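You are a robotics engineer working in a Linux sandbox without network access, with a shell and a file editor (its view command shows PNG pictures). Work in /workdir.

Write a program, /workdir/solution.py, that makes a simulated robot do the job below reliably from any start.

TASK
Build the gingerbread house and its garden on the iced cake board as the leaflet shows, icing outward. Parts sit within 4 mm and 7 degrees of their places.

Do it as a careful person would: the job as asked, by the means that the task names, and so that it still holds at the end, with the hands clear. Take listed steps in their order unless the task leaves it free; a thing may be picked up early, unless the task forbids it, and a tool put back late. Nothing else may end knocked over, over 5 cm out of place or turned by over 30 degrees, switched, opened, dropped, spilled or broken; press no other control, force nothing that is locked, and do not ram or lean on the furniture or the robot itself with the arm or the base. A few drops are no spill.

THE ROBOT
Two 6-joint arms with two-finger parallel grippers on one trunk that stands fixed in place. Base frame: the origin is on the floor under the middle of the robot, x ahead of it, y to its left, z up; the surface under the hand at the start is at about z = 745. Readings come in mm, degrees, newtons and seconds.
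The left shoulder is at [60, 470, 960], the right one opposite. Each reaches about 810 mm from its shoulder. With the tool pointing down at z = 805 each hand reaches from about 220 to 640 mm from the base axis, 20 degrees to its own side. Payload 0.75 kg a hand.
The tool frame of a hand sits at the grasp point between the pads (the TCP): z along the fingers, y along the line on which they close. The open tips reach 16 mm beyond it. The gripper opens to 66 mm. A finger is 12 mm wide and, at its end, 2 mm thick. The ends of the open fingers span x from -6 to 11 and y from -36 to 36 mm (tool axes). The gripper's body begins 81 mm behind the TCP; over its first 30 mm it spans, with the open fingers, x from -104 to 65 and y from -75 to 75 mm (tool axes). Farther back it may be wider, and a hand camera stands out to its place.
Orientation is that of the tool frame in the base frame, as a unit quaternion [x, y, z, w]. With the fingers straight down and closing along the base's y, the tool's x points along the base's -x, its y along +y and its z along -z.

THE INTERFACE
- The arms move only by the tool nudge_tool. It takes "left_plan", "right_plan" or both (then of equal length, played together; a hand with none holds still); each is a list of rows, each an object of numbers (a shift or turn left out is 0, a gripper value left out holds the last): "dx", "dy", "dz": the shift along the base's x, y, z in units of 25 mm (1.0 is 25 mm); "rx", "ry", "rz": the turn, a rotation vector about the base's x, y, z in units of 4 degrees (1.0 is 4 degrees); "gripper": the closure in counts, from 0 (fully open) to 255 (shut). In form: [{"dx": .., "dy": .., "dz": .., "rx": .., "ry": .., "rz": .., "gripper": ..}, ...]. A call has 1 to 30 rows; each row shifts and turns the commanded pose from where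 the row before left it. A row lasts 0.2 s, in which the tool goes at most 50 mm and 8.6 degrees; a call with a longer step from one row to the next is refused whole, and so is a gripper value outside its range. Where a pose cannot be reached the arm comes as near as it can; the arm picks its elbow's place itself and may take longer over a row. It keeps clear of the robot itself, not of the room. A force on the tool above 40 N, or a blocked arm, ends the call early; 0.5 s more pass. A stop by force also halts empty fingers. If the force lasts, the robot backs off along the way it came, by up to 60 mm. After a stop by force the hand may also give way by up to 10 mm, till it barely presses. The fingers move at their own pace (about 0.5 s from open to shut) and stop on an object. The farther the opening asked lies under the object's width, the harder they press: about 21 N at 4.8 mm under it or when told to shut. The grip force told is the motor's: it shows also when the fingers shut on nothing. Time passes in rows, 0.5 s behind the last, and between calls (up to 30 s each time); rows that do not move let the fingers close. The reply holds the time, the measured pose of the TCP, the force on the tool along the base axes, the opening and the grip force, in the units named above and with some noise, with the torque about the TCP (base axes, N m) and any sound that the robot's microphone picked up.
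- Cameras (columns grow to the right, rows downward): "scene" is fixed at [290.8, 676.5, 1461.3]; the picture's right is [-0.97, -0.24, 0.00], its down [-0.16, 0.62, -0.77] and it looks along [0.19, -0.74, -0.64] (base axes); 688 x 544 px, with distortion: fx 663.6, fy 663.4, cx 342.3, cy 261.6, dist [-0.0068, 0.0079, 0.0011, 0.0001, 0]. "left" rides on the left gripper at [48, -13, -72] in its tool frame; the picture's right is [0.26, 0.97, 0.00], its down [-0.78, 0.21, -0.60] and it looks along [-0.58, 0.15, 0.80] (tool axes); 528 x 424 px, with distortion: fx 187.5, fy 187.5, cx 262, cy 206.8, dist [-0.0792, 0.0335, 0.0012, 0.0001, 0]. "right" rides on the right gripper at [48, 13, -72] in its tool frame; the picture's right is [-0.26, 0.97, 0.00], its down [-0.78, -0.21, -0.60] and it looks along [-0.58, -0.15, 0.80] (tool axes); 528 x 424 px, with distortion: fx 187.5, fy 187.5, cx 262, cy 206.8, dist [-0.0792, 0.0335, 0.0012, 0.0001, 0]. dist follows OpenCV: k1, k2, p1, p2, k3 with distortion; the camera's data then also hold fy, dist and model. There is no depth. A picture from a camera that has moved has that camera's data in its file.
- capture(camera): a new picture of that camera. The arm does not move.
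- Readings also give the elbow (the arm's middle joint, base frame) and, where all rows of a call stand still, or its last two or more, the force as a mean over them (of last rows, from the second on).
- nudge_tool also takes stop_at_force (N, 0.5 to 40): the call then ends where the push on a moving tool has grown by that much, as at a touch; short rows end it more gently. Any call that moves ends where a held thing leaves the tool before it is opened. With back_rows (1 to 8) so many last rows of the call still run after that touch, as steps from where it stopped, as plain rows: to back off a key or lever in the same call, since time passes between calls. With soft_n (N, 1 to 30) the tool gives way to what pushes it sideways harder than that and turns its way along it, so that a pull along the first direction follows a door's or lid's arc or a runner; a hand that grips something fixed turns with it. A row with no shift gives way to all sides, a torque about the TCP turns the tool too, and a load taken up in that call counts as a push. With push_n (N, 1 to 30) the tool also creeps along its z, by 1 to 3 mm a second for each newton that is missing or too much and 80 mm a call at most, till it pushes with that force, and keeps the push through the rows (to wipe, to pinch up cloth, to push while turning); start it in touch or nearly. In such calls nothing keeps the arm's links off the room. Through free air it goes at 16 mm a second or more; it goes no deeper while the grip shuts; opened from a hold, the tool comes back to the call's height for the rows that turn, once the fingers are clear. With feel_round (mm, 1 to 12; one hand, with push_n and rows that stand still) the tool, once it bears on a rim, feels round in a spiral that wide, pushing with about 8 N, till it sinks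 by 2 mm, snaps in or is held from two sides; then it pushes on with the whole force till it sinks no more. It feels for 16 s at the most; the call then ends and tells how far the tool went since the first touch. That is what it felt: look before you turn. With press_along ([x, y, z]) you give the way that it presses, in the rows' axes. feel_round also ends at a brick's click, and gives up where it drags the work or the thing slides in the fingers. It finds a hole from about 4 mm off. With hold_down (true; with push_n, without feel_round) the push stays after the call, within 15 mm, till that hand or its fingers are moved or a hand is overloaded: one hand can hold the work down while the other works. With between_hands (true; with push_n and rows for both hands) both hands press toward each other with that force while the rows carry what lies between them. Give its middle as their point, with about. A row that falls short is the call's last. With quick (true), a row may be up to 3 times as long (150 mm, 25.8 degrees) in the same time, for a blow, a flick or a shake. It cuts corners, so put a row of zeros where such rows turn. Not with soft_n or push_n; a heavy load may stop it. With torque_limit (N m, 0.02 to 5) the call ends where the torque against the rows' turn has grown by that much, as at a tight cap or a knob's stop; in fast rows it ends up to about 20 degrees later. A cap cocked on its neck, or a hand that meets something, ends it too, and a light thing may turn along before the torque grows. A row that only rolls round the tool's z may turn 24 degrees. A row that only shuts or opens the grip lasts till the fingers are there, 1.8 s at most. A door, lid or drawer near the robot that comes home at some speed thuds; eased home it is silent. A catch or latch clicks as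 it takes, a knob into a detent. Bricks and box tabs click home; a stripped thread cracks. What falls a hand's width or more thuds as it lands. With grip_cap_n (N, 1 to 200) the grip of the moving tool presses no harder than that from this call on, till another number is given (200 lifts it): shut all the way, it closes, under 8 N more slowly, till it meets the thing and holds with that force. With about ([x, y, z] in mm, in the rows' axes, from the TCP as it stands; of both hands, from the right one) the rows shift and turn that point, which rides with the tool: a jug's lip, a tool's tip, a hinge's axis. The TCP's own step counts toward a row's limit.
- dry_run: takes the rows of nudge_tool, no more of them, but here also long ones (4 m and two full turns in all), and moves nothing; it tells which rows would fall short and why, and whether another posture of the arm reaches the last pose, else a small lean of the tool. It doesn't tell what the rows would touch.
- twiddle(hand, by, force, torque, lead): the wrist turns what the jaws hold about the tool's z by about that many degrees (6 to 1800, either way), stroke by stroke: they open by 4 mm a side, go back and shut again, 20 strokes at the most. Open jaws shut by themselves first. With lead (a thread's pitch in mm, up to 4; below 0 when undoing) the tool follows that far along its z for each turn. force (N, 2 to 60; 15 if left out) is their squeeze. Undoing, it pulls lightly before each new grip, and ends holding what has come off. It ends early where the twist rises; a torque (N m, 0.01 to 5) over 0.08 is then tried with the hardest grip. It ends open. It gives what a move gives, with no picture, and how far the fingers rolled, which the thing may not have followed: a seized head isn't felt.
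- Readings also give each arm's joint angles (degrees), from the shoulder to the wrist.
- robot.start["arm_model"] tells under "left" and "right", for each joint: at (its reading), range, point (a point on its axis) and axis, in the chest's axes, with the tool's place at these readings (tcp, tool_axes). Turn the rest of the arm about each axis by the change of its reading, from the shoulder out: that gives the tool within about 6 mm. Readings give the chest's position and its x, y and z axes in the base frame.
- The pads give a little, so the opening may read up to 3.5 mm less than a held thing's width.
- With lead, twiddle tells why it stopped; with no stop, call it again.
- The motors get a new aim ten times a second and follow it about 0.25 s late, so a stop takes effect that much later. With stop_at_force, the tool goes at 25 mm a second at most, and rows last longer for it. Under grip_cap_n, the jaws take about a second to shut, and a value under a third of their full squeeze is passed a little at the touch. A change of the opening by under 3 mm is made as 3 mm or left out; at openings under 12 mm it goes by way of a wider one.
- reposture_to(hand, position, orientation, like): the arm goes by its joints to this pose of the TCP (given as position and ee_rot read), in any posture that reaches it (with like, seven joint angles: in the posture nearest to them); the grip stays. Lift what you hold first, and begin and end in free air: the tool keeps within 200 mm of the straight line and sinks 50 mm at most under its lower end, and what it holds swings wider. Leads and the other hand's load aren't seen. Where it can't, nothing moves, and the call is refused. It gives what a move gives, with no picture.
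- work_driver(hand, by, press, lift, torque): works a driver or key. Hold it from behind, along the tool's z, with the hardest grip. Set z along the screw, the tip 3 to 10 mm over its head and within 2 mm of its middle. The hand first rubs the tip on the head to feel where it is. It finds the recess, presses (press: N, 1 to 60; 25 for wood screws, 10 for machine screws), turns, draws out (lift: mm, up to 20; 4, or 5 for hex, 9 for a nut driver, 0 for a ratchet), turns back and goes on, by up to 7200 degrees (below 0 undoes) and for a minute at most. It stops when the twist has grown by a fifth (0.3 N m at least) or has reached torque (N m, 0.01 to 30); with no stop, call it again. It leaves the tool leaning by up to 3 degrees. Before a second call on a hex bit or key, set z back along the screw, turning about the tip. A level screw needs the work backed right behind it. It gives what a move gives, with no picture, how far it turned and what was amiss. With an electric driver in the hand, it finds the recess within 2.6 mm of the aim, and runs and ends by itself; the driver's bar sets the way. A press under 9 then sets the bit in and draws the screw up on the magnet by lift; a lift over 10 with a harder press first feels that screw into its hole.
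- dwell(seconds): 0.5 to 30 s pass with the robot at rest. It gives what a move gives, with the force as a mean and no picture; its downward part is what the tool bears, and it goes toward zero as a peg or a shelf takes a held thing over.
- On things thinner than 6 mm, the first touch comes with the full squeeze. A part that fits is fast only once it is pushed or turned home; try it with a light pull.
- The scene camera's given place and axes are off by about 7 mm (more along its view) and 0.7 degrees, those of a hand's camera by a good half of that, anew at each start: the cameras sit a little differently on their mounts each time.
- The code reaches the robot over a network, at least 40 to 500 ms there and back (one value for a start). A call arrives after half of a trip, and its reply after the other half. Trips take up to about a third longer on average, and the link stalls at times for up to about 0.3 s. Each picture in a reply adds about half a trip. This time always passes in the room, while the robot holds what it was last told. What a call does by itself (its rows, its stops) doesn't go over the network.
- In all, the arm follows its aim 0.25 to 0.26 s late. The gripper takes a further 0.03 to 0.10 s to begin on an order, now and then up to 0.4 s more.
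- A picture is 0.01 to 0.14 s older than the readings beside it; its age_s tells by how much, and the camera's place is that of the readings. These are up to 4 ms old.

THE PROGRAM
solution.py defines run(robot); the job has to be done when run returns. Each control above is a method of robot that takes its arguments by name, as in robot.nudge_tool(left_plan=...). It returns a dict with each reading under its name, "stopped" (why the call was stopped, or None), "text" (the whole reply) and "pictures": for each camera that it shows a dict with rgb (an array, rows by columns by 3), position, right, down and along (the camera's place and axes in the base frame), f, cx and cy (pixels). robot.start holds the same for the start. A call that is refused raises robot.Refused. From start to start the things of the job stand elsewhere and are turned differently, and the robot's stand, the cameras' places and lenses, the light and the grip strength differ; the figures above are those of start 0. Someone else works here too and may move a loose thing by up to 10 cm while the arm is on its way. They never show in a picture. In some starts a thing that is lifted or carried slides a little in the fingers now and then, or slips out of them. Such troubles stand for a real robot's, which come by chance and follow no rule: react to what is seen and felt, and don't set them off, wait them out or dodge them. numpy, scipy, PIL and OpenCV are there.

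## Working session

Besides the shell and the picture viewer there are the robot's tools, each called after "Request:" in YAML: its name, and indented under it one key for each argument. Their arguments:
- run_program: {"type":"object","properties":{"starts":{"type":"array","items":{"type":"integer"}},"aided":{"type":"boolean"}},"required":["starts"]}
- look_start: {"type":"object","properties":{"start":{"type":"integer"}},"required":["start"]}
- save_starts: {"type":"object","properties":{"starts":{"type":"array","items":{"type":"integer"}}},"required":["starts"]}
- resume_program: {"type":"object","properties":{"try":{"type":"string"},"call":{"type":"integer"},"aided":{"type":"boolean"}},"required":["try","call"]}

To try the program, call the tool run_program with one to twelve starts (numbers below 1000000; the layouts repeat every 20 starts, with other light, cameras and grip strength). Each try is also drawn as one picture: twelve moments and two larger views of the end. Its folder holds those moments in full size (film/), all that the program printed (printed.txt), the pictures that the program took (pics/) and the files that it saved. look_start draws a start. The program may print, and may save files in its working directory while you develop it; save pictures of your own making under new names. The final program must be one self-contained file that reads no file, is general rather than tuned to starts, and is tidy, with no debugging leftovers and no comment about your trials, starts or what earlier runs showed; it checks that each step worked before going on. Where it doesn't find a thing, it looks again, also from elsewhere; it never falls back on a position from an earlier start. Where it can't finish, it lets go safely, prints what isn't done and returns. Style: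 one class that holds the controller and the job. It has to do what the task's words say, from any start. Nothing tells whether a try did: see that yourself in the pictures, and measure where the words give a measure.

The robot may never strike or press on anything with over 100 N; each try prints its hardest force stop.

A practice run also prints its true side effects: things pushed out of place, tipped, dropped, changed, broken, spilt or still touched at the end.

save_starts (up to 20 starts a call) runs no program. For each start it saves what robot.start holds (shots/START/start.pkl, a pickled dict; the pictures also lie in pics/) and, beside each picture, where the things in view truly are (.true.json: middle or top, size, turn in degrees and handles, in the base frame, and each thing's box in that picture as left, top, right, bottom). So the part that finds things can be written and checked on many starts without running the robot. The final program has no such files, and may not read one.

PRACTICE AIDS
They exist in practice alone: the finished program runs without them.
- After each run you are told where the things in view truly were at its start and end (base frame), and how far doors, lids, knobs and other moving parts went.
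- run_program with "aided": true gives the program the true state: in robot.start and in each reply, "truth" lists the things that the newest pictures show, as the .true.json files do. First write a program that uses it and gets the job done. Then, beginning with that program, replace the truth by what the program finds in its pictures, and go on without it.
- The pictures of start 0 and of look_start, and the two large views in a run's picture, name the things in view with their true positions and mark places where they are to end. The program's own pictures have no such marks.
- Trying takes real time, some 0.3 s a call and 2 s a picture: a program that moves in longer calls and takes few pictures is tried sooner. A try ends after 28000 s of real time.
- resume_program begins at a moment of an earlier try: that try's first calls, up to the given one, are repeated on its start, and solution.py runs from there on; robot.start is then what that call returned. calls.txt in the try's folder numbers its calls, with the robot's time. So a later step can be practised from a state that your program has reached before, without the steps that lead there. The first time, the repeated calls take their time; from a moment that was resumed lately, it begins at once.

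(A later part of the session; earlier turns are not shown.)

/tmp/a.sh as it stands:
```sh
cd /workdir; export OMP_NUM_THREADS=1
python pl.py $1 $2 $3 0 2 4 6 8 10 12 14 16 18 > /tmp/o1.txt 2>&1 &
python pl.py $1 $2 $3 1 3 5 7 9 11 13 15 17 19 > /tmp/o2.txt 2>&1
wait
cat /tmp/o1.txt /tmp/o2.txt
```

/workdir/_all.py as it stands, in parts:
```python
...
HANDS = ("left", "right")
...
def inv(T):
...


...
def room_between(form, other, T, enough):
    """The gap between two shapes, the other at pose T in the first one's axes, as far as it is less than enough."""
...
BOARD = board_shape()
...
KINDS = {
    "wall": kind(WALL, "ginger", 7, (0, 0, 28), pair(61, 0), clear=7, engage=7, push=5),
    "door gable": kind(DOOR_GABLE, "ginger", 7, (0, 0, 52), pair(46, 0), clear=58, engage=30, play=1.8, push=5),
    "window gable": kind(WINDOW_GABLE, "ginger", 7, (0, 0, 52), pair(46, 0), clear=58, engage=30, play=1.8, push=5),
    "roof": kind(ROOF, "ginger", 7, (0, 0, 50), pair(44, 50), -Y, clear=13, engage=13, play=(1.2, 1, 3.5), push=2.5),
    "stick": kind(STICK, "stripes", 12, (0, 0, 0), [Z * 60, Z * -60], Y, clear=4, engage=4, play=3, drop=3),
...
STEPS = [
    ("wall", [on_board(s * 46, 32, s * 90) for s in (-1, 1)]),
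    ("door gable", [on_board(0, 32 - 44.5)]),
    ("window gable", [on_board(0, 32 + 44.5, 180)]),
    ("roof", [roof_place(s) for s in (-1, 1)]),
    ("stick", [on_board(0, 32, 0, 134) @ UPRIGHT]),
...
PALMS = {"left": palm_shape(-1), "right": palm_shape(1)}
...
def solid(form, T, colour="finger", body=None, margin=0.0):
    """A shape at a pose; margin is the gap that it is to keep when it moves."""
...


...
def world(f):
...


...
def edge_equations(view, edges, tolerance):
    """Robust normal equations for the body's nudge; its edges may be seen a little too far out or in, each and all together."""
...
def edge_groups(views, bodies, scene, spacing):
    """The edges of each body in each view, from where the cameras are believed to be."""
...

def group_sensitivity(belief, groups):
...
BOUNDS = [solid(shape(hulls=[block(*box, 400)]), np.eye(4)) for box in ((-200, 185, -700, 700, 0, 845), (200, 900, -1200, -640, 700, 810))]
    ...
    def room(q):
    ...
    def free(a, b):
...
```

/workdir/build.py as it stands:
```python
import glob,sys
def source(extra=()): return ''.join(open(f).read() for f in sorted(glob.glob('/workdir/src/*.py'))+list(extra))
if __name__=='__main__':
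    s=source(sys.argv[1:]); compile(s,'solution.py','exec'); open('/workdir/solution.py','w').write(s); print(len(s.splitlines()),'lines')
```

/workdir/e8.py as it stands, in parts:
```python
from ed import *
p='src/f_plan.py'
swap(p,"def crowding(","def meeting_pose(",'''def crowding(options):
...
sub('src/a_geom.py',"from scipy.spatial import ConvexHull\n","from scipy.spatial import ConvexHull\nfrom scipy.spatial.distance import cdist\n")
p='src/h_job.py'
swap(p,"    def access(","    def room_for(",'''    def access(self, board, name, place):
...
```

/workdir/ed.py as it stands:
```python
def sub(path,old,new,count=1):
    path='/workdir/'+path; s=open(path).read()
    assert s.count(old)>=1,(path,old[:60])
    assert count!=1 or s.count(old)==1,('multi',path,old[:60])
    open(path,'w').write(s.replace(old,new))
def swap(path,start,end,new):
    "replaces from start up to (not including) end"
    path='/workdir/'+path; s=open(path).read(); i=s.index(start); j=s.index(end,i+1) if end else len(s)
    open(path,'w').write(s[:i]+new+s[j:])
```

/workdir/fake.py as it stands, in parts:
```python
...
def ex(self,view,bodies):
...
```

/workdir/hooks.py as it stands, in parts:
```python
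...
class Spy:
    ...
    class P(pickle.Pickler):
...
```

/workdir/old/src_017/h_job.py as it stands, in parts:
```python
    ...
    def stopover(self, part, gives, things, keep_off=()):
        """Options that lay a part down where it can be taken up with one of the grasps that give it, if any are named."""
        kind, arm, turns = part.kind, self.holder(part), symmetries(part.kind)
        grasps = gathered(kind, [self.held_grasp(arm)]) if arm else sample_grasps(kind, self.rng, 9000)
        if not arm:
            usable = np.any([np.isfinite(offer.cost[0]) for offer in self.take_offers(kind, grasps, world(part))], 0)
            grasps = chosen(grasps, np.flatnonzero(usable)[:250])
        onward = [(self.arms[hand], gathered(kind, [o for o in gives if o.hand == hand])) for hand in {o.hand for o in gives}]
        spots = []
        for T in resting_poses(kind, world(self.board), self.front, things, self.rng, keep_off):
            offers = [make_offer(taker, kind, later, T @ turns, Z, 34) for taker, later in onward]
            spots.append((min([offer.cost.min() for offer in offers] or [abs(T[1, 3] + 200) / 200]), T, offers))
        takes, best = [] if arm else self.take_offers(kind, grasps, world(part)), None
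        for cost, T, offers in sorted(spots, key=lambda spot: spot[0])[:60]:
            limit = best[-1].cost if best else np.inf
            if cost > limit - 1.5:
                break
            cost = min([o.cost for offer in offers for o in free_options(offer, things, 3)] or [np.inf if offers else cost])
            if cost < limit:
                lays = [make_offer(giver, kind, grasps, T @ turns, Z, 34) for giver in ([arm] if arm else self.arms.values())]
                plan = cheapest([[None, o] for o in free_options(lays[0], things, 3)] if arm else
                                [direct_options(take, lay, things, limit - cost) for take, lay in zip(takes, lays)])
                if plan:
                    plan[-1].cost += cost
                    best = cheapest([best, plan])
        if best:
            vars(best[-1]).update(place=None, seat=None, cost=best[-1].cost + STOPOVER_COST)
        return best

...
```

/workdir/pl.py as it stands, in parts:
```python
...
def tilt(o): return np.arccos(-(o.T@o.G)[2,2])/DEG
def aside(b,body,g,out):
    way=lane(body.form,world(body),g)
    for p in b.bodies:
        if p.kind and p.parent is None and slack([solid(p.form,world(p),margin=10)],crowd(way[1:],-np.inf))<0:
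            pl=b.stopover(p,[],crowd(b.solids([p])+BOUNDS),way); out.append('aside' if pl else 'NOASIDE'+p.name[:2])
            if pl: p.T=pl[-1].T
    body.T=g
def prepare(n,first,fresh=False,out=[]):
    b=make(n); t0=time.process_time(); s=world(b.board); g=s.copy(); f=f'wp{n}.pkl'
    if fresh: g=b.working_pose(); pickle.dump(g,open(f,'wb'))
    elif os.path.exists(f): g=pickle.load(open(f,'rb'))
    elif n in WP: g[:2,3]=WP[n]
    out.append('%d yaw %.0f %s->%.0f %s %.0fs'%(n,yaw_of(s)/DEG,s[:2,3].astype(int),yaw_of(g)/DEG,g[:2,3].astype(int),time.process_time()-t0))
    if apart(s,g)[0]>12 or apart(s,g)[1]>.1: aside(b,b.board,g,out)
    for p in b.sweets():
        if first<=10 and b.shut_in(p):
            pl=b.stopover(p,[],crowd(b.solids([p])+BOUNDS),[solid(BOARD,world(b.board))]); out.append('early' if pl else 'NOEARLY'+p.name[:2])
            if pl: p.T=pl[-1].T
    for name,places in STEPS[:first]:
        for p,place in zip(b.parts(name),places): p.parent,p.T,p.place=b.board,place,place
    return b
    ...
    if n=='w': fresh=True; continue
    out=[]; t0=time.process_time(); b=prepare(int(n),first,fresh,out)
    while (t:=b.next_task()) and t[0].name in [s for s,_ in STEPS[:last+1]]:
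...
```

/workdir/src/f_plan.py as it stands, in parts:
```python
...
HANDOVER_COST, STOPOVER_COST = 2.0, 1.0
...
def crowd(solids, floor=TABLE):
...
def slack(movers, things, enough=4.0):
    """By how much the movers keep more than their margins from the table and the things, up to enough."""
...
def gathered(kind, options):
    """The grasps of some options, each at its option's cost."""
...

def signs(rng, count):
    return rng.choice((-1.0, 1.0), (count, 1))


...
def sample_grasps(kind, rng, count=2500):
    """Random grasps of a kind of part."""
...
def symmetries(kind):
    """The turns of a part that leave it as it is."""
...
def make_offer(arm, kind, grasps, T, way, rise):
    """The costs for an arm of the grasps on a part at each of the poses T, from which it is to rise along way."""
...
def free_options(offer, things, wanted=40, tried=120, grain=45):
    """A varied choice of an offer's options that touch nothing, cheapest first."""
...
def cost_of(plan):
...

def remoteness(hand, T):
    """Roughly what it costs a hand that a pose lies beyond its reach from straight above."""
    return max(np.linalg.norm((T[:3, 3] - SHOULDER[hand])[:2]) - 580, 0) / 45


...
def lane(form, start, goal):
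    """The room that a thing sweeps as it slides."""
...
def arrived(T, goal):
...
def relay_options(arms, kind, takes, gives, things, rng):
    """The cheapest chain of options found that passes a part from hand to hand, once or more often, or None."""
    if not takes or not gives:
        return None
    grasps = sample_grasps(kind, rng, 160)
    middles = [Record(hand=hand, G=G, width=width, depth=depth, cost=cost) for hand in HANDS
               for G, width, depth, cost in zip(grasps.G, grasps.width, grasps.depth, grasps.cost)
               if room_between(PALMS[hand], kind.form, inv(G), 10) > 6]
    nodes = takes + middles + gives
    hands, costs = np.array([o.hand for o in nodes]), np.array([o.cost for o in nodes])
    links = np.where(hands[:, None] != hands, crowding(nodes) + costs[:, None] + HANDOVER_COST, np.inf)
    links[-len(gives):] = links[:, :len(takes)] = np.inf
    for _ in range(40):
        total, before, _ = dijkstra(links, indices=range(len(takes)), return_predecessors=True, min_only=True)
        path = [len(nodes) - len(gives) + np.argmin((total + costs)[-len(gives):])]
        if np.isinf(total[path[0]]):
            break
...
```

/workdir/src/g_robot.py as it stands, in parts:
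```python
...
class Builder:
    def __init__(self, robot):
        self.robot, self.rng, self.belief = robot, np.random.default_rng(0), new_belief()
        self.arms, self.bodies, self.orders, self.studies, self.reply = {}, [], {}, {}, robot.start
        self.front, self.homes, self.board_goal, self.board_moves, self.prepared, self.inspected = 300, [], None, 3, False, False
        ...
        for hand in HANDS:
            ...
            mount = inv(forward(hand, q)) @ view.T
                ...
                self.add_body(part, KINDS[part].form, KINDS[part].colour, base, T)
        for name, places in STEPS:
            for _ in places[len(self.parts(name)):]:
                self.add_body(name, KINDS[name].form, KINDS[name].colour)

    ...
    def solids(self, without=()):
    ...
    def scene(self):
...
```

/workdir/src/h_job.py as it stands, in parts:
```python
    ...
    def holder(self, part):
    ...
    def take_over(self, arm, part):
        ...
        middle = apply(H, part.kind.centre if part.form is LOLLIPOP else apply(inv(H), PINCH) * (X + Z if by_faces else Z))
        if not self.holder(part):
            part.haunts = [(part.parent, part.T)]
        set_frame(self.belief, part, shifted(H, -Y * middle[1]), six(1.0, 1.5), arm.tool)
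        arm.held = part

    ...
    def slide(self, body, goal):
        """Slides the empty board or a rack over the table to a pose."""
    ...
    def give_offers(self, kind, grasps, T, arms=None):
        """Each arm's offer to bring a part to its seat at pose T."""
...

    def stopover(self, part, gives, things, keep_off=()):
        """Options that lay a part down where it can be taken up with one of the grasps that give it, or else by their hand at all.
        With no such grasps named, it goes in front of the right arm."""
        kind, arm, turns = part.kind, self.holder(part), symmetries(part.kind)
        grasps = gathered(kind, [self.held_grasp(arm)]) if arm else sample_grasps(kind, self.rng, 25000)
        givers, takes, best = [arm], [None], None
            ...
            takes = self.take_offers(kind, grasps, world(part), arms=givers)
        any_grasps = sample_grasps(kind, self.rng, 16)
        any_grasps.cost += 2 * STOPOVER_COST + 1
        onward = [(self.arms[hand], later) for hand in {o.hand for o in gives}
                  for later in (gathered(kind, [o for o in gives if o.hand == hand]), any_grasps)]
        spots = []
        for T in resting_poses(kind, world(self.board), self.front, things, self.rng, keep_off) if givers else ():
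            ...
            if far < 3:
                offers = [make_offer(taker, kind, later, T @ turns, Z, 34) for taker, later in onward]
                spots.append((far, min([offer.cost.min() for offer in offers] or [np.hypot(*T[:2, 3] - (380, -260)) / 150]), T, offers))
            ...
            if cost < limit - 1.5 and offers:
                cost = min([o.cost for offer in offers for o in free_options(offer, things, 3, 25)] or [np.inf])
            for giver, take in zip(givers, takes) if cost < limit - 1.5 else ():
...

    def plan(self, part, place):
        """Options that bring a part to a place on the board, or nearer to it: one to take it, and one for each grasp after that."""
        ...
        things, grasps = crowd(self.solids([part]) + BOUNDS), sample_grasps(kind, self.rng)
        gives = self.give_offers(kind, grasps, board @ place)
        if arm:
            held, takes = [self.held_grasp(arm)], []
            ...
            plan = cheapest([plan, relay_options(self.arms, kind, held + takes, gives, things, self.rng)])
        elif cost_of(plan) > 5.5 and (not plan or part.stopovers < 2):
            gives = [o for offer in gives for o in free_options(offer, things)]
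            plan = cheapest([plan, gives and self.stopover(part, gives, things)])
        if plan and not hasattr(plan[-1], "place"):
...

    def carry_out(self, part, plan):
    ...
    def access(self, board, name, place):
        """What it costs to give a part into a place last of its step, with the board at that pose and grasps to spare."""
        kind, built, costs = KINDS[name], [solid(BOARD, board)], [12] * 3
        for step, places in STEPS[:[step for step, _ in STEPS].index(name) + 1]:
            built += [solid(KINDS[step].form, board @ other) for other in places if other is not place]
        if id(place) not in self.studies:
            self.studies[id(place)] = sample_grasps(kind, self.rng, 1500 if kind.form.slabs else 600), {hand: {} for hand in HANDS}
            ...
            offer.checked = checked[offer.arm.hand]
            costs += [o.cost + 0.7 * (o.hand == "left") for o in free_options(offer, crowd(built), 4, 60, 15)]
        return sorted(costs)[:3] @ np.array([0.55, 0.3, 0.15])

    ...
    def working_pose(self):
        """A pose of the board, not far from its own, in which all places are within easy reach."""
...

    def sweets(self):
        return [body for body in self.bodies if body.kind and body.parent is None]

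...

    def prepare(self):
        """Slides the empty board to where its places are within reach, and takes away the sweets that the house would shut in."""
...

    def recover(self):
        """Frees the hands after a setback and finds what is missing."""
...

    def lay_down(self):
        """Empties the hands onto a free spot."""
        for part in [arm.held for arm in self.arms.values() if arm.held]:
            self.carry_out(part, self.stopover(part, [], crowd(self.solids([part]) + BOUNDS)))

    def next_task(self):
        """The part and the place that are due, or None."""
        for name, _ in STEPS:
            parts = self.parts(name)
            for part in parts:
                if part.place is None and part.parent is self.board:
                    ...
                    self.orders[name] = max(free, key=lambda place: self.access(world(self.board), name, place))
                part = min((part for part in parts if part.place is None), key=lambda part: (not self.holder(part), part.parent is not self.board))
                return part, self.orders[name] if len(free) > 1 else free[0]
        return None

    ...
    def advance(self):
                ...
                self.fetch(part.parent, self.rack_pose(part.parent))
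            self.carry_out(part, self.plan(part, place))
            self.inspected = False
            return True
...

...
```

```bash
cd /workdir && python - <<'E'
from ed import *
sub('src/h_job.py','''    def stopover(self, part, gives, things, keep_off=()):
        """Options that lay a part down where it can be taken up with one of the grasps that give it, or else by their hand at all.
        With no such grasps named, it goes in front of the right arm."""
        kind, arm, turns = part.kind, self.holder(part), symmetries(part.kind)
''','''    def stopover(self, part, keep_off=(), gives=(), later=None):
        """Options that lay a part down where, among the things of a later time, it can be taken up with one of the grasps that
        give it, or else by their hand at all. With no such grasps named, it goes in front of the right arm."""
        kind, arm, turns, things = part.kind, self.holder(part), symmetries(part.kind), crowd(self.solids([part]) + BOUNDS)
''')
sub('src/h_job.py','free_options(offer, things, 3, 25)]','free_options(offer, later, 3, 25)]')
swap('src/h_job.py','    def plan(self','        gives = self.give_offers(kind, grasps, board @ place)\n','''    def plan(self, part, place, ahead=False):
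        """Options that bring a part to a place on the board, or nearer to it: one to take it, and one for each grasp after that.
        Planned ahead, they are for the time when the part's step is due, except for those that only lay it down."""
        kind, board, arm, things = part.kind, world(self.board), self.holder(part), self.solids([part])
        if ahead:
            things = [s for s in things if s.body.parent is None] + others_built(board, part.name, place)
        things, grasps = crowd(things + BOUNDS), sample_grasps(kind, self.rng)
''')
sub('src/h_job.py','''(not plan or part.stopovers < 2):''','''(not plan or part.stopovers < 3):''')
sub('src/h_job.py','gives and self.stopover(part, gives, things)])','gives and self.stopover(part, [solid(BOARD, board)] * ahead, gives, things)])')
sub('src/h_job.py','''        kind, built, costs = KINDS[name], [solid(BOARD, board)], [12] * 3
        for step, places in STEPS[:[step for step, _ in STEPS].index(name) + 1]:
            built += [solid(KINDS[step].form, board @ other) for other in places if other is not place]
''','''        kind, built, costs = KINDS[name], crowd([solid(BOARD, board)] + others_built(board, name, place)), [12] * 3
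''')
sub('src/h_job.py','free_options(offer, crowd(built), 4, 60, 15)','free_options(offer, built, 4, 60, 15)')
sub('src/f_plan.py','''def remoteness(hand, T):''','''def others_built(board, name, place):
    """The parts that are in their places when one goes into its own as the last of its step."""
    steps = STEPS[:[step for step, _ in STEPS].index(name) + 1]
    return [solid(KINDS[step].form, board @ other) for step, places in steps for other in places if other is not place]


def remoteness(hand, T):''')
swap('src/h_job.py','    def sweets(self','    def recover(', '''    def clear(self, room, but=None):
        """Lays aside the loose sweets that take up some room."""
        for part in self.bodies:
            if part.kind and part.parent is None and part is not but and slack([solid(part.form, world(part), margin=10)], crowd(room, -np.inf)) < 0:
                plan = self.stopover(part, room)
                if plan:
                    self.carry_out(part, plan)

    def fetch(self, body, goal):
        """Slides a thing to a pose, having laid aside the sweets that are in its way; tells whether it had to."""
        if arrived(world(body), goal):
            return False
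        self.clear(lane(body.form, world(body), goal)[1:])
        self.slide(body, goal)
        return True

    def prepare(self):
        """Slides the empty board to where its places are within reach. Sweets that would have to be laid down on the way to their
        places are laid ready now, while nothing stands between the arms."""
        self.lay_down()
        while self.board_moves:
            self.board_goal = self.working_pose() if self.board_goal is None else self.board_goal
            moved = self.fetch(self.board, self.board_goal)
            self.board_goal, self.board_moves = None, (self.board_moves - 1) * moved
        for name, places in STEPS[7:]:
            for part, place in zip(self.parts(name), places):
                while part.stopovers < 2 and (plan := self.plan(part, place, ahead=True)) and plan[-1].seat is None:
                    self.carry_out(part, plan)
        self.prepared = True

''')
sub('src/h_job.py','self.stopover(part, [], crowd(self.solids([part]) + BOUNDS)))','self.stopover(part))')
sub('src/h_job.py','''                part = min((part for part in parts if part.place is None), key=lambda part: (not self.holder(part), part.parent is not self.board))
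                return part, self.orders[name] if len(free) > 1 else free[0]
''','''                place = self.orders[name] if len(free) > 1 else free[0]
                ranks = [(not self.holder(part), part.parent is not self.board, part.parent is None and meant is not place, k)
                         for k, (part, meant) in enumerate(zip(parts, places)) if part.place is None]
                return parts[min(ranks)[-1]], place
''')
sub('src/h_job.py','''        for name, _ in STEPS:
            parts = self.parts(name)
''','''        for name, places in STEPS:
            parts = self.parts(name)
''')
sub('src/h_job.py','''            self.carry_out(part, self.plan(part, place))
''','''            if not self.holder(part):
                self.clear([solid(part.form, world(self.board) @ place)], part)
            self.carry_out(part, self.plan(part, place))
''')
swap('pl.py','def aside(','def prepare(','''def aside(b,body,g,out):
    way=lane(body.form,world(body),g)
    for p in b.bodies:
        if p.kind and p.parent is None and slack([solid(p.form,world(p),margin=10)],crowd(way[1:],-np.inf))<0:
            pl=b.stopover(p,way[1:]); out.append('aside' if pl else 'NOASIDE'+p.name[:2])
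            if pl: p.T=pl[-1].T
    body.T=g
''')
swap('pl.py','    for p in b.sweets():','    for name,places in STEPS[:first]:','''    for name,places in STEPS[7:] if early else ():
        for p,place in zip(b.parts(name),places):
            while p.stopovers<2 and (pl:=b.plan(p,place,True)) and pl[-1].seat is None:
                out.append('%s>%s%.0f'%(p.name[:2],pl[0].hand[0],pl[-1].cost)); p.T=pl[-1].T; p.stopovers+=1
    out.append('|')
''')
sub('pl.py','def prepare(n,first,fresh=False,out=[]):','def prepare(n,first,fresh=False,out=[],early=False):')
sub('pl.py','b=prepare(int(n),first,fresh,out)','b=prepare(int(n),first,fresh,out,last>6)')
E
time bash /tmp/a.sh f7
```

```text
0 yaw -4 [506 -51]->-4 [ 415 -111] 0s | lo:R0 lo:R0 re:R1 ye:R1 gr:R1 22s
2 yaw -99 [513 -57]->-99 [513 -57] 0s | lo:R1 lo:R0 re:R1 ye:R1 gr:R1 24s
4 yaw 86 [448  34]->86 [323 -56] 0s aside | lo:R1 lo:R2 re:R1 ye:R1 gr:R1 27s
6 yaw 8 [434 -19]->8 [371 -79] 0s aside | lo:R4 lo:R1 re:R1 ye:R1 gr:R1 36s
8 yaw 91 [534  25]->91 [381  55] 0s aside lo>r4 lo>r4 ye>r4 ye>l2 gr>r5 gr>l2 | via5 via3 lo:L2 via8 via4 lo:L1 re:R1 ye:L1 gr:L1 111s
10 yaw -178 [482  63]->-178 [403  93] 0s lo>r2 lo>r4 re>r5 re>l2 ye>r5 ye>l2 gr>r5 gr>l2 | lo:L5 lo:L2 re:L1 ye:L1 gr:L1 69s
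12 yaw 104 [444 -25]->104 [351 -55] 0s lo>r3 | lo:L1 lo:R3 re:R1 ye:R1 gr:R3 34s
14 yaw 88 [582 -45]->88 [386 -45] 0s aside aside lo>r3 gr>r2 | lo:R3 lo:R2 re:R2 ye:R1 gr:L1 36s
16 yaw 164 [480  22]->179 [378  82] 0s lo>r2 re>r3 re>l2 ye>r6 ye>l2 gr>r4 gr>l2 | lo:L4 lo:L5 re:L1 ye:L1 gr:L1 60s
18 yaw -88 [ 510 -134]->-88 [ 510 -134] 0s lo>r4 | lo:R0 lo:R1 re:R1 ye:R1 gr:R1 24s
1 yaw 180 [452  55]->180 [417 115] 0s lo>l3 lo>r3 re>r2 ye>r3 ye>l2 gr>r2 | lo:L1 lo:L1 re:L1 ye:L1 gr:L1 48s
3 yaw -90 [ 488 -112]->-90 [ 488 -112] 0s lo>r3 | via2 lo:R1 lo:R1 re:R1 ye:R1 gr:R1 38s
5 yaw -167 [452  86]->-167 [419  86] 0s lo>r2 lo>r3 re>r5 re>l2 ye>r5 ye>l2 gr>r4 gr>r4 | lo:L1 lo:L2 re:L1 ye:L1 via2 gr:L1 82s
7 yaw -30 [502 -19]->-30 [395 -19] 0s lo>r2 | lo:R0 lo:R1 re:R1 ye:R1 gr:R1 35s
9 yaw 2 [431  -3]->2 [374 -63] 0s aside aside | lo:R1 lo:R1 re:R1 ye:R1 gr:R1 27s
11 yaw -87 [503  12]->-87 [503  12] 0s lo>r5 lo>r3 re>l3 | lo:R1 lo:R1 re:L1 ye:R1 gr:R1 52s
13 yaw 169 [429 -84]->-176 [ 364 -114] 0s lo>r2 lo>r2 | lo:R1 lo:L1 re:R1 ye:R1 gr:R1 30s
15 yaw 90 [531 -94]->90 [356 -94] 0s aside aside | lo:R4 lo:R1 re:R1 ye:R1 gr:R1 28s
17 yaw -122 [484  46]->-122 [484  46] 0s re>r2 ye>r2 | lo:R3 lo:R1 re:L1 ye:L1 gr:R1 26s
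19 yaw 108 [447  30]->108 [362  30] 0s lo>r5 lo>r5 ye>r3 | via5 via6 via5 FAILlo FAILlo FAILlo re:R1 ye:L1 via6 via3 gr:L1 113s
real	8m10.088s
user	15m19.423s
sys	0m3.863s
```

```bash
cd /workdir && cat > t47.py <<'E'
from pl import *
n=int(sys.argv[1]); b=prepare(n,0)
for name,places in STEPS[7:]:
  for p,place in zip(b.parts(name),places):
    for k in range(3):
        t=time.process_time(); pl=b.plan(p,place,True)
        if not pl: print(name,'none'); break
        print(name,world(p)[:2,3],'->',pl[-1].T[:3,3],pl[0].hand,'tilt %d %d'%(tilt(pl[0]),tilt(pl[-1])),'cost %.1f'%pl[-1].cost,'%.0fs'%(time.process_time()-t),'DIRECT'*(pl[-1].seat is not None))
        if pl[-1].seat is not None: break
        p.T=pl[-1].T
img=[]
pickle.dump([(s.form is BOARD,s.T,s.form.box) for s in b.solids()],open(f'/tmp/pl/sol{n}.pkl','wb'))
E
OMP_NUM_THREADS=1 python t47.py 10 > /tmp/o1.txt & OMP_NUM_THREADS=1 python t47.py 19 >/tmp/o2.txt; wait; cat /tmp/o1.txt /tmp/o2.txt; python top.py 10 19 16 >/dev/null
```

```text
lollipop [ 535.1 -101.4] -> [ 333.3 -124.7  756. ] right tilt 7 6 cost 2.1 7s 
lollipop [ 333.3 -124.7] -> [441.5 142.4 799. ] left tilt 27 52 cost 0.5 1s DIRECT
lollipop [ 616.3 -468.8] -> [315.5 -69.7 756. ] right tilt 7 4 cost 3.8 7s 
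lollipop [315.5 -69.7] -> [361.5 139.6 799. ] left tilt 19 61 cost 3.7 1s DIRECT
red gumdrop [ 341. -469.] -> [ 393.5 -122.2  745. ] right tilt 4 4 cost 5.0 8s 
red gumdrop [ 393.5 -122.2] -> [341. 244. 745.] left tilt 35 35 cost 2.1 4s 
red gumdrop [341. 244.] -> [470.2 179.4 758. ] left tilt 0 0 cost 0.6 4s DIRECT
yellow gumdrop [599. -90.] -> [372.7 -88.5 745. ] right tilt 28 28 cost 5.2 7s 
yellow gumdrop [372.7 -88.5] -> [308.6 312.6 745. ] left tilt 22 22 cost 2.1 5s 
yellow gumdrop [308.6 312.6] -> [400.2 176.9 758. ] left tilt 11 11 cost 1.0 4s DIRECT
green gumdrop [ 630.5 -231.3] -> [ 378.8 -100.7  745. ] right tilt 13 13 cost 5.1 6s 
green gumdrop [ 378.8 -100.7] -> [388.3 239.5 745. ] left tilt 26 26 cost 1.8 6s 
green gumdrop [388.3 239.5] -> [330.3 174.5 758. ] left tilt 0 0 cost 0.6 4s DIRECT
lollipop [ 574.1 -484.6] -> [ 322.7 -204.8  756. ] right tilt 6 7 cost 4.5 8s 
lollipop [ 322.7 -204.8] -> [ 360.9 -284.2  756. ] right tilt 12 12 cost 4.9 12s 
lollipop [ 360.9 -284.2] -> [ 507.7 -149.9  756. ] right tilt 7 7 cost 4.7 7s 
lollipop none
red gumdrop [ 374. -488.] -> [463.9 -10.6 758. ] right tilt 15 15 cost 1.2 4s DIRECT
yellow gumdrop none
green gumdrop none
```

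View /workdir/v/o.png

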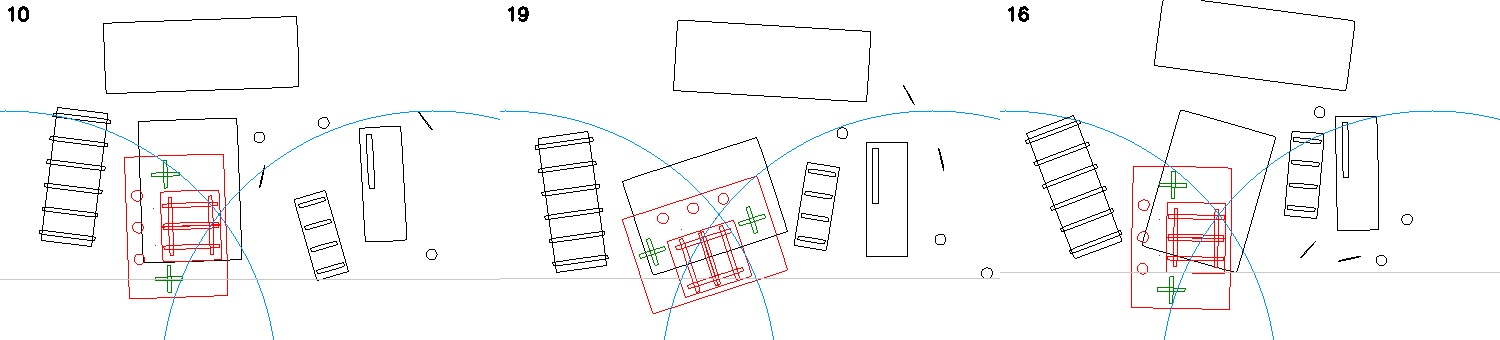

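```bash
cd /workdir && python - <<'E'
from ed import *
sub('src/h_job.py','''        """Options that lay a part down where, among the things of a later time, it can be taken up with one of the grasps that
        give it, or else by their hand at all. With no such grasps named, it goes in front of the right arm."""
''','''        """Options that lay a part down where it can be taken up with one of the grasps that give it, maybe among the things of a
        later time. With no such grasps named, it goes in front of the right arm."""
''')
sub('src/h_job.py','''        any_grasps = sample_grasps(kind, self.rng, 16)
        any_grasps.cost += 2 * STOPOVER_COST + 1
        onward = [(self.arms[hand], later) for hand in {o.hand for o in gives}
                  for later in (gathered(kind, [o for o in gives if o.hand == hand]), any_grasps)]
''','''        onward = [(self.arms[hand], gathered(kind, [o for o in gives if o.hand == hand])) for hand in {o.hand for o in gives}]
''')
sub('src/h_job.py','offers = [make_offer(taker, kind, later, T @ turns, Z, 34) for taker, later in onward]','offers = [make_offer(taker, kind, theirs, T @ turns, Z, 34) for taker, theirs in onward]')
sub('src/h_job.py','free_options(offer, later, 3, 25)]','free_options(offer, later or things, 3, 25)]')
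sub('src/h_job.py','''gives and self.stopover(part, [solid(BOARD, board)] * ahead, gives, things)])
''','''gives and self.stopover(part, [solid(BOARD, board)] * ahead, gives, things)])
            far_hand = max(HANDS, key=lambda hand: remoteness(hand, world(part)))
            if cost_of(plan) > 6.5 and any(o.hand == far_hand for o in gives):
                plan = self.stopover(part, (), as_options(sample_grasps(kind, self.rng, 40), far_hand)) or plan
''')
sub('src/f_plan.py','''    middles = [Record(hand=hand, G=G, width=width, depth=depth, cost=cost) for hand in HANDS
               for G, width, depth, cost in zip(grasps.G, grasps.width, grasps.depth, grasps.cost)
               if room_between(PALMS[hand], kind.form, inv(G), 10) > 6]
''','''    middles = [o for hand in HANDS for o in as_options(grasps, hand) if room_between(PALMS[hand], kind.form, inv(o.G), 10) > 6]
''')
sub('src/f_plan.py','''def signs(rng, count):''','''def as_options(grasps, hand):
    return [Record(hand=hand, G=G, width=width, depth=depth, cost=cost) for G, width, depth, cost in zip(grasps.G, grasps.width, grasps.depth, grasps.cost)]


def signs(rng, count):''')
sub('src/h_job.py','while part.stopovers < 2 and (plan','while part.stopovers < 3 and (plan')
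sub('src/h_job.py','(not plan or part.stopovers < 3)','(not plan or part.stopovers < 4)')
sub('pl.py','while p.stopovers<2','while p.stopovers<3')
E
cat > /tmp/b.sh <<'E'
cd /workdir; export OMP_NUM_THREADS=1
python pl.py $1 > /tmp/o1.txt 2>&1 &
python pl.py $2 > /tmp/o2.txt 2>&1
wait
cat /tmp/o1.txt /tmp/o2.txt
E
time bash /tmp/b.sh "f7 8 10 16" "f7 19 5 1"
```

```text
8 yaw 91 [534  25]->91 [381  55] 0s aside lo>r3 lo>r3 lo>r3 lo>l2 ye>r1 ye>l2 gr>r1 gr>l2 | lo:L2 lo:R3 re:R1 ye:L1 gr:L1 87s
10 yaw -178 [482  63]->-178 [403  93] 0s lo>r2 lo>r3 re>r4 ye>r1 gr>r1 gr>l2 | lo:L2 lo:L2 via2 re:L1 ye:L1 gr:L1 64s
16 yaw 164 [480  22]->179 [378  82] 0s lo>r2 re>r4 re>l2 ye>r1 ye>l2 gr>r4 | lo:L2 lo:L1 re:L1 ye:L1 gr:L4 60s
19 yaw 108 [447  30]->108 [362  30] 0s lo>r2 lo>l3 lo>r2 lo>l2 ye>r1 ye>l2 gr>r1 gr>l2 | lo:L1 lo:L1 re:R1 ye:L1 gr:L1 85s
5 yaw -167 [452  86]->-167 [419  86] 0s lo>l2 lo>r2 re>r3 ye>r1 gr>r1 | lo:L1 lo:L2 re:L1 ye:L1 gr:L3 49s
1 yaw 180 [452  55]->180 [417 115] 0s lo>l3 lo>r3 re>r3 re>l2 ye>r2 gr>r3 gr>l2 | lo:L1 lo:L1 re:L1 ye:L1 gr:L1 57s
real	3m34.852s
user	6m41.209s
sys	0m2.512s
```

```bash
cd /workdir
cat fake.py hooks.py exp.py build.py
```

```text
"""kinematic stand-in for the robot: catches programming errors only"""
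import pickle,sys,os,numpy as np
D_='/tmp/fake'+sys.argv[1]; os.system(f'rm -rf {D_}; mkdir {D_}'); os.chdir(D_)
exec(compile(open('/workdir/solution.py').read(),'/workdir/solution.py','exec'))
import json
class Fake:
    class Refused(Exception): pass
    def __init__(s,n):
        s.start=pickle.load(open(f'/workdir/shots/{n}/start.pkl','rb')); s.start['truth']=json.load(open(f'/workdir/shots/{n}/pics/000_scene.true.json'))['things']
        s.T={h:forward(h,read_angles(h,s.start)) for h in HANDS}; s.gap={h:66 for h in HANDS}; s.t=0
        s.M={h:inv(s.T[h])@camera_pose(s.start['pictures'][h]) for h in HANDS}
    def reply(s):
        o=dict(stopped=None,text='time_s',time_s=s.t,pictures={})
        for h in HANDS:
            q=inverse(h,s.T[h]); T,P,_=chain(h,q)
            o.update({h+'_joint angles':np.insert(q/DEG*JOINT_SIGN[h],2,0),h+'_position':T[:3,3],h+'_elbow':P[2],h+'_ee_rot':Rotation.from_matrix(T[:3,:3]).as_quat(),h+'_finger_gap':s.gap[h],h+'_contact_force':[0,0,0],h+'_grasp_force':0})
        return o
    def reposture_to(s,hand,position,orientation,like=None): s.T[hand]=pose(position,Rotation.from_quat(orientation).as_matrix()); s.t+=.8; return s.reply()
    def nudge_tool(s,**k):
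        for h in HANDS:
            for r in k.get(h+'_plan',[]):
                T=s.T[h]; s.T[h]=pose(T[:3,3]+25*np.array([r['d'+a] for a in 'xyz']),rot(4*DEG*np.array([r['r'+a] for a in 'xyz']))@T[:3,:3]); s.t+=.2
                if 'gripper' in r: s.gap[h]=65.9-.2555*r['gripper'] if r['gripper']<255 else s.gap[h]-PLAY
        s.t+=.7; return s.reply()
    def capture(s,camera):
        p=dict(s.start['pictures'][camera])
        if camera!='scene': T=s.T[camera]@s.M[camera]; p.update(position=T[:3,3],right=T[:3,0],down=T[:3,1],along=T[:3,2])
        return dict(text='taken',pictures={camera:p})
def ex(self,view,bodies):
    view.T=world(view.frame); G=[e for e in (visible_edges(view,b,self.scene(),7) for b in bodies) if len(e.uv)>2]
    if G:
        for e in G: e.found,e.merit=e.uv,np.ones(len(e.uv))
        B=self.belief; J=np.concatenate([relative_sensitivity(B,e.body,view.frame) for e in G]); H=block_diag(*[edge_equations(view,e,1.5)[0] for e in G]); PJ=B.P@J.T
        B.P=B.P-PJ@np.linalg.solve(H@J@PJ+np.eye(len(H)),H)@PJ.T
    for b in bodies: b.sighting=(sum(len(e.uv) for e in G if e.body is b),)*2
    return [True]*len(bodies)
_examine=ex
def friction_band(arm,q): return np.zeros(6),np.zeros(6)
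_inch0=Builder.inch
def inch2(self,arm,T,*a,**k):
    p=arm.held
    if p is not None and getattr(p,'goal',None) is not None and not p.kind.drop:
        S=world(self.board)@p.goal; way=S[:3,:3]@p.kind.way; h=np.mean((apply(T@p.T,p.kind.keys)-apply(S,p.kind.keys))@way)
        if h<0: T=shifted(T,-way*h)
    return _inch0(self,arm,T,*a,**k)
Builder.inch=inch2
exec(open('/workdir/boot.py').read())
def PRESET(b): boot(b,int(sys.argv[1]))
run(Fake(int(sys.argv[1])))
# ======== development hooks (never in the final file)
import pickle, time, traceback
np.set_printoptions(precision=1,suppress=True,linewidth=190)
LOG=open('log.txt','w'); VIEWS=[]; CLOCK=[0.0]; DEPTH=[0,0]
def log(*a): print('%6.1f'%CLOCK[0]+' '*DEPTH[0],*a,file=LOG,flush=True)
CAP=[10**6]
class Enough(Exception): pass
class Spy:
    def __init__(s,r): s.r=r; s.start=r.start; s.Refused=r.Refused; s.n=0; s.truth=r.start.get('truth')
    def __getattr__(s,name):
        def call(**k):
            if s.n>=CAP[0]: raise Enough()
            o=getattr(s.r,name)(**k); s.n+=1; CLOCK[0]=o.get('time_s',CLOCK[0]); s.truth=o.get('truth')
            if o.get('stopped'): log('STOPPED',o['stopped'])
            for l in o['text'].split('\n'):
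                if not l.startswith(('time_s','left','right','chest','taken','stops so far')): log('TEXT',l[:300])
            s.last=o if 'time_s' in o else getattr(s,'last',None)
            return o
        return call
def brief(x):
    if isinstance(x,Record): return getattr(x,'name',None) or getattr(x,'hand','?')
    if isinstance(x,list): return '['+','.join(brief(y) for y in x[:3])+']'
    if isinstance(x,np.ndarray): return str(x[:3,3]) if x.shape==(4,4) else ''
    return '%.3g'%x if isinstance(x,float) else str(x)[:12]
def trace(name):
    f=getattr(Builder,name)
    def g(self,*a,**k):
        log(f'#{self.robot.n}',name,*[brief(x) for x in a]); DEPTH[0]+=1; t=time.process_time()
        try: return f(self,*a,**k)
        finally:
            DEPTH[0]-=1
            if time.process_time()-t>3 and name not in('put','pick','hand_over'): log('(%s took %.1fs cpu)'%(name,time.process_time()-t))
    setattr(Builder,name,g)
_glide=Builder.glide
def glide(self,arm,T,*a,**k):
    d=apart(world(arm.tool),T)[0]; n=self.robot.n; _glide(self,arm,T,*a,**k); W=world(arm.tool)
    log('glide %s %.1f n%d miss'%(arm.hand[0],d,self.robot.n-n),W[:3,3]-T[:3,3],'%.1fdeg'%(apart(W,T)[1]/DEG),'F',np.round(self.reply[arm.hand+'_contact_force']),'gap',arm.gap); DEPTH[1]=0
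def glide_(self,*a,**k): DEPTH[1]=1; glide(self,*a,**k)
Builder.glide=glide_
_inch=Builder.inch
def inch(self,arm,T,*a,**k):
    _inch(self,arm,T,*a,**k); W=world(arm.tool)
    p=arm.held
    if not DEPTH[1]:
        if getattr(p,'goal',None) is not None: s=self.standing(p,p.goal); log('inch h %.1f%s'%(s.height,'P' if len(a)>2 and np.any(a[2]) else ''),'(%.1f %.1f)'%tuple(s.aside[p.kind.way==0]))
        else: log('inch',arm.hand[0],W[:3,3],'miss',W[:3,3]-T[:3,3],'F',np.round(self.reply[arm.hand+'_contact_force']),'gap',arm.gap)
Builder.inch=inch
_gap=Builder.set_gap
def set_gap(self,arm,gap,*a): _gap(self,arm,gap,*a); log('gap',arm.hand[0],gap,'->',arm.gap,'grip',self.reply[arm.hand+'_grasp_force'])
Builder.set_gap=set_gap
NV=[0]
def keep_view(self,view):
    cam=next((h for h,a in self.arms.items() if a.camera is view.frame),'scene')
    d=dict(jpg=cv2.imencode('.png',view.rgb.astype('uint8'))[1],K=view.K,dist=view.dist,T=view.T,cam=cam,truth=self.robot.truth,call=self.robot.n,q={h:a.q for h,a in self.arms.items()},
        bodies=[(b.name,world(b)) for b in self.bodies if b.known],arms={h:(world(a.tool),a.gap,true_angles(a,a.q)) for h,a in self.arms.items()})
    with open('views.pkl','ab') as f: pickle.dump(d,f)
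    NV[0]+=1; return 'V%d %s'%(NV[0]-1,cam[0])
def true_off(self,b):
    t=self.robot.truth or []; B=[x for x in t if x['name']=='iced cake board']; c=apply(world(b),b.form.middle)
    t=[x for x in t if b.name.split()[0][:4] in x['name'] and np.linalg.norm(x['centre']-c)<22]
    if not(t and B): return ''
    B=flat(*B[0]['centre'][:2],B[0]['yaw']*DEG,758.7)@b.goal; m=b.form.middle
    return 'ERR %s'%(apply(inv(world(self.board)@b.goal),c)-apply(inv(B),t[0]['centre']))
_examine=Builder.examine
def examine(self,view,bodies,*a,**k):
    before=[inv(world(view.frame))@world(b) for b in bodies]; r=_examine(self,view,bodies,*a,**k); s=[]
    for b,T,v in zip(bodies,before,r):
        if b.sighting[1]>=10: s.append('%s %d/%d%s %.1f'%(b.name[:9],*b.sighting,'' if v else '!',np.linalg.norm(apply(inv(view.T)@world(b),b.form.middle)-apply(T,b.form.middle))))
    log(keep_view(self,view),'; '.join(s))
    return r
Builder.examine=examine
_put=Builder.put
def put(self,part,option,*a,**k):
    part.goal=option.seat
    try: return _put(self,part,option,*a,**k)
    finally: part.goal=None
Builder.put=put
def show_plan(p):
    if p: log('PLAN',' '.join('held' if o is None else '%s@%s tilt %.0f depth %.0f'%(o.hand[0],apply(o.G,PINCH).round(),np.arccos(-(getattr(o,'T',np.eye(4))@o.G)[2,2])/DEG,o.depth) for o in p),'cost %.1f'%p[-1].cost,'' if p[-1].place is not None else 'stopover at %s'%p[-1].T[:3,3])
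_carry=Builder.carry_out
def carry_out(self,part,p): show_plan(p); return _carry(self,part,p)
Builder.carry_out=carry_out
_init=Setback.__init__
def _sb(self,*a): _init(self,*a); log('SETBACK',*a)
Setback.__init__=_sb
for n in 'plan pick hand_over put set_down watch travel retire fetch slide working_pose rack_pose inspect overlook'.split():
    if hasattr(Builder,n): trace(n)
def _consts():
    C={}
    for k,v in list(globals().items()):
        if k.isupper() and isinstance(v,Record): C[k]=v
    for k,v in KINDS.items(): C['K'+k]=v; C.setdefault('F'+k,v.form)
    for k,P in STEPS:
        for i,p in enumerate(P): C['P%s%d'%(k,i)]=p
    for k,v in FINGERS.items(): C['FI%s'%k]=v
    return C
def dump_state(b,path):
    ids={}
    for k,v in _consts().items(): ids.setdefault(id(v),k)
    class P(pickle.Pickler):
        def persistent_id(s,o): return ids.get(id(o))
    d={k:v for k,v in vars(b).items() if k not in('robot','reply')}
    lens={h:a.lens for h,a in b.arms.items()}
    for a in b.arms.values(): a.lens=Record(**{k:v for k,v in vars(a.lens).items() if not(isinstance(v,np.ndarray) and v.size>5000) and k!='maps'},maps={},shape_={k:(v.shape,v.dtype) for k,v in vars(a.lens).items() if isinstance(v,np.ndarray) and v.size>5000})
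    try:
        with open(path,'wb') as f: P(f).dump(d)
    finally:
        for h,a in b.arms.items(): a.lens=lens[h]
def load_state(path):
    C=_consts()
    class U(pickle.Unpickler):
        def persistent_load(s,k): return C[k]
    b=Builder.__new__(Builder); vars(b).update(U(open(path,'rb')).load()); b.robot=Record(n=0,truth=None)
    for a in b.arms.values():
        for k,(s,t) in a.lens.shape_.items(): setattr(a.lens,k,np.zeros(s,t))
    return b
THE=[None]; NSB=[0]
_binit=Builder.__init__
def _bi(self,*a): _binit(self,*a); THE[0]=self
Builder.__init__=_bi
def _sb2(self,*a):
    _init(self,*a); log('SETBACK%d'%NSB[0],*a)
    if THE[0] is not None and NSB[0]<8: dump_state(THE[0],'sb%d.pkl'%NSB[0])
    NSB[0]+=1
Setback.__init__=_sb2
_adv=Builder.advance
def advance(self):
    dump_state(self,'st%04d.pkl'%self.robot.n); return _adv(self)
Builder.advance=advance

AIMS=[]
_ta=Builder.take_aim
def take_aim(self,arm,aim):
    _ta(self,arm,aim); AIMS.append((self.robot.n,arm.hand,aim,arm.q,self.reply[arm.hand+'_contact_force'],self.reply.get(arm.hand+'_wrist_torque')))
Builder.take_aim=take_aim
_sight=Builder.sight
def sight(self,part,base):
    if not os.path.exists('si%04d.pkl'%self.robot.n) and len(SI)<90: SI.append(1); dump_state(self,'si%04d.pkl'%self.robot.n)
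    r=_sight(self,part,base); s=self.standing(part,part.seat)
    log('SIGHT h %.1f top %.1f (%.1f %.1f) ang %.1f doubt %.1f'%(s.height,s.top,*s.aside[part.kind.way==0],s.angle/DEG,doubt(self.belief,part,self.board,part.kind.keys)),true_off(self,part))
    return r
_follow=Builder.follow
def follow(self,views,part):
    T=part.T; r=_follow(self,views,part); k=int(np.argmax([t[0] for t in self.trials]))
    log('FOLLOW %d/%d'%self.trials[0][1:3]+(' ->%d %d/%d'%(k,*self.trials[k][1:3]) if k else '')+('' if r else ' !!')+' moved %.1f %.1fdeg'%(apart(T@pose(part.kind.centre),part.T@pose(part.kind.centre))[0],apart(T,part.T)[1]/DEG))
    return r
Builder.follow=follow
SI=[]; Builder.sight=sight
import os
NUMBER={(290.8, 676.5): 0, (99.0, -826.3): 1, (105.4, -814.7): 2, (-313.9, 700.6): 3, (-216.3, -979.4): 4, (-200.3, -999.4): 5, (221.9, 630.9): 6, (-0.9, -1171.7): 7, (298.6, -934.0): 8, (7.2, -954.1): 9, (-119.5, -798.9): 10, (-5.6, 653.9): 11, (124.8, -803.5): 12, (140.4, -1230.8): 13, (137.9, -799.8): 14, (-500.3, -882.9): 15, (207.5, -767.3): 16, (-196.5, 832.2): 17, (-28.2, -1132.3): 18, (-402.4, -1046.8): 19}
GARDEN=(1,7,12,16,18,19)
def run(robot):
    pickle.dump(robot.start,open('start.pkl','wb'))
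    p=robot.start['pictures']['scene']['position']; n=NUMBER.get((round(float(p[0]),1),round(float(p[1]),1)))
    b=Builder(Spy(robot))
    import builtins
    said=[]
    globals()['print']=lambda *a,**k: builtins.print(*a,**k) if 'file' in k else (said.append(a[0]),log('PRINT',*a))
    if GARDEN:
        CAP[0]=850; skip=[s for s,_ in (STEPS[:5] if n in GARDEN else STEPS[5:])]; _fp=Builder.free_places
        Builder.free_places=lambda self,name: [] if name in skip else _fp(self,name)
    else: CAP[0]=2000
    try:
        if 'PRESET' in globals(): PRESET(b)
        b.build()
    except Enough: said.append('CAP')
    except Exception: log(traceback.format_exc()); said.append('CRASH')
    pickle.dump(AIMS,open('aims.pkl','wb'))
    builtins.print(said[-1][:30],'| placed',sum(x.place is not None for x in b.bodies),'setbacks',len(said)-1,'calls',b.robot.n,'cpu %.0f'%time.process_time())
import glob,sys
def source(extra=()): return ''.join(open(f).read() for f in sorted(glob.glob('/workdir/src/*.py'))+list(extra))
if __name__=='__main__':
    s=source(sys.argv[1:]); compile(s,'solution.py','exec'); open('/workdir/solution.py','w').write(s); print(len(s.splitlines()),'lines')
```

```bash
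cd /workdir && python - <<'E'
from ed import *
swap('fake.py','def ex(self','def friction_band','''def ex(self,view,bodies):
    view.T=world(view.frame); G=edge_groups([view],bodies,self.scene(),7)
    if G:
        for e in G: e.found,e.merit=e.uv,np.ones(len(e.uv))
        B=self.belief; J=group_sensitivity(B,G); H=block_diag(*[edge_equations(view,e,1.5)[0] for e in G]); PJ=B.P@J.T
        B.P=B.P-PJ@np.linalg.solve(H@J@PJ+np.eye(len(H)),H)@PJ.T
    for b in bodies: b.sighting=(sum(len(e.uv) for e in G if e.body is b),)*2
    return [True]*len(bodies)
_examine=ex
def _follow(self,views,part):
    for v in views: ex(self,v,[part])
    self.trials=[(0,1,1)]; return True
''')
sub('hooks.py',"if k not in('robot','reply')}","if k not in('robot','reply')}; d['studies']={}")
sub('hooks.py',"'plan pick hand_over put set_down watch travel retire fetch slide working_pose rack_pose inspect overlook'","'plan pick hand_over put set_down watch travel retire fetch slide working_pose rack_pose inspect overlook prepare'")
sub('exp.py','GARDEN=(1,7,12,16,18,19)','GARDEN=()')
sub('exp.py','CAP[0]=2000','CAP[0]=2600')
E
python build.py hooks.py exp.py; export OMP_NUM_THREADS=1; (time timeout 560 python fake.py 16) > /tmp/o1.txt 2>&1 & (time timeout 560 python fake.py 8) > /tmp/o2.txt 2>&1; wait; cat /tmp/o1.txt /tmp/o2.txt; grep -h "SETBACK\|Trace\|Error" /tmp/fake16/log.txt /tmp/fake8/log.txt; tail -n3 /tmp/fake16/log.txt /tmp/fake8/log.txt
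```

```text
2660 lines
CRASH | placed 10 setbacks 0 calls 885 cpu 163

real	2m46.380s
user	2m42.343s
sys	0m0.917s
CRASH | placed 11 setbacks 0 calls 1058 cpu 233

real	3m55.323s
user	3m51.763s
sys	0m1.030s
1009.7 Traceback (most recent call last):
    raise LinAlgError("Singular matrix")
numpy.linalg.LinAlgError: Singular matrix
1198.7 Traceback (most recent call last):
    raise LinAlgError("Singular matrix")
numpy.linalg.LinAlgError: Singular matrix
==> /tmp/fake16/log.txt <==
    raise LinAlgError("Singular matrix")
numpy.linalg.LinAlgError: Singular matrix


==> /tmp/fake8/log.txt <==
    raise LinAlgError("Singular matrix")
numpy.linalg.LinAlgError: Singular matrix
```

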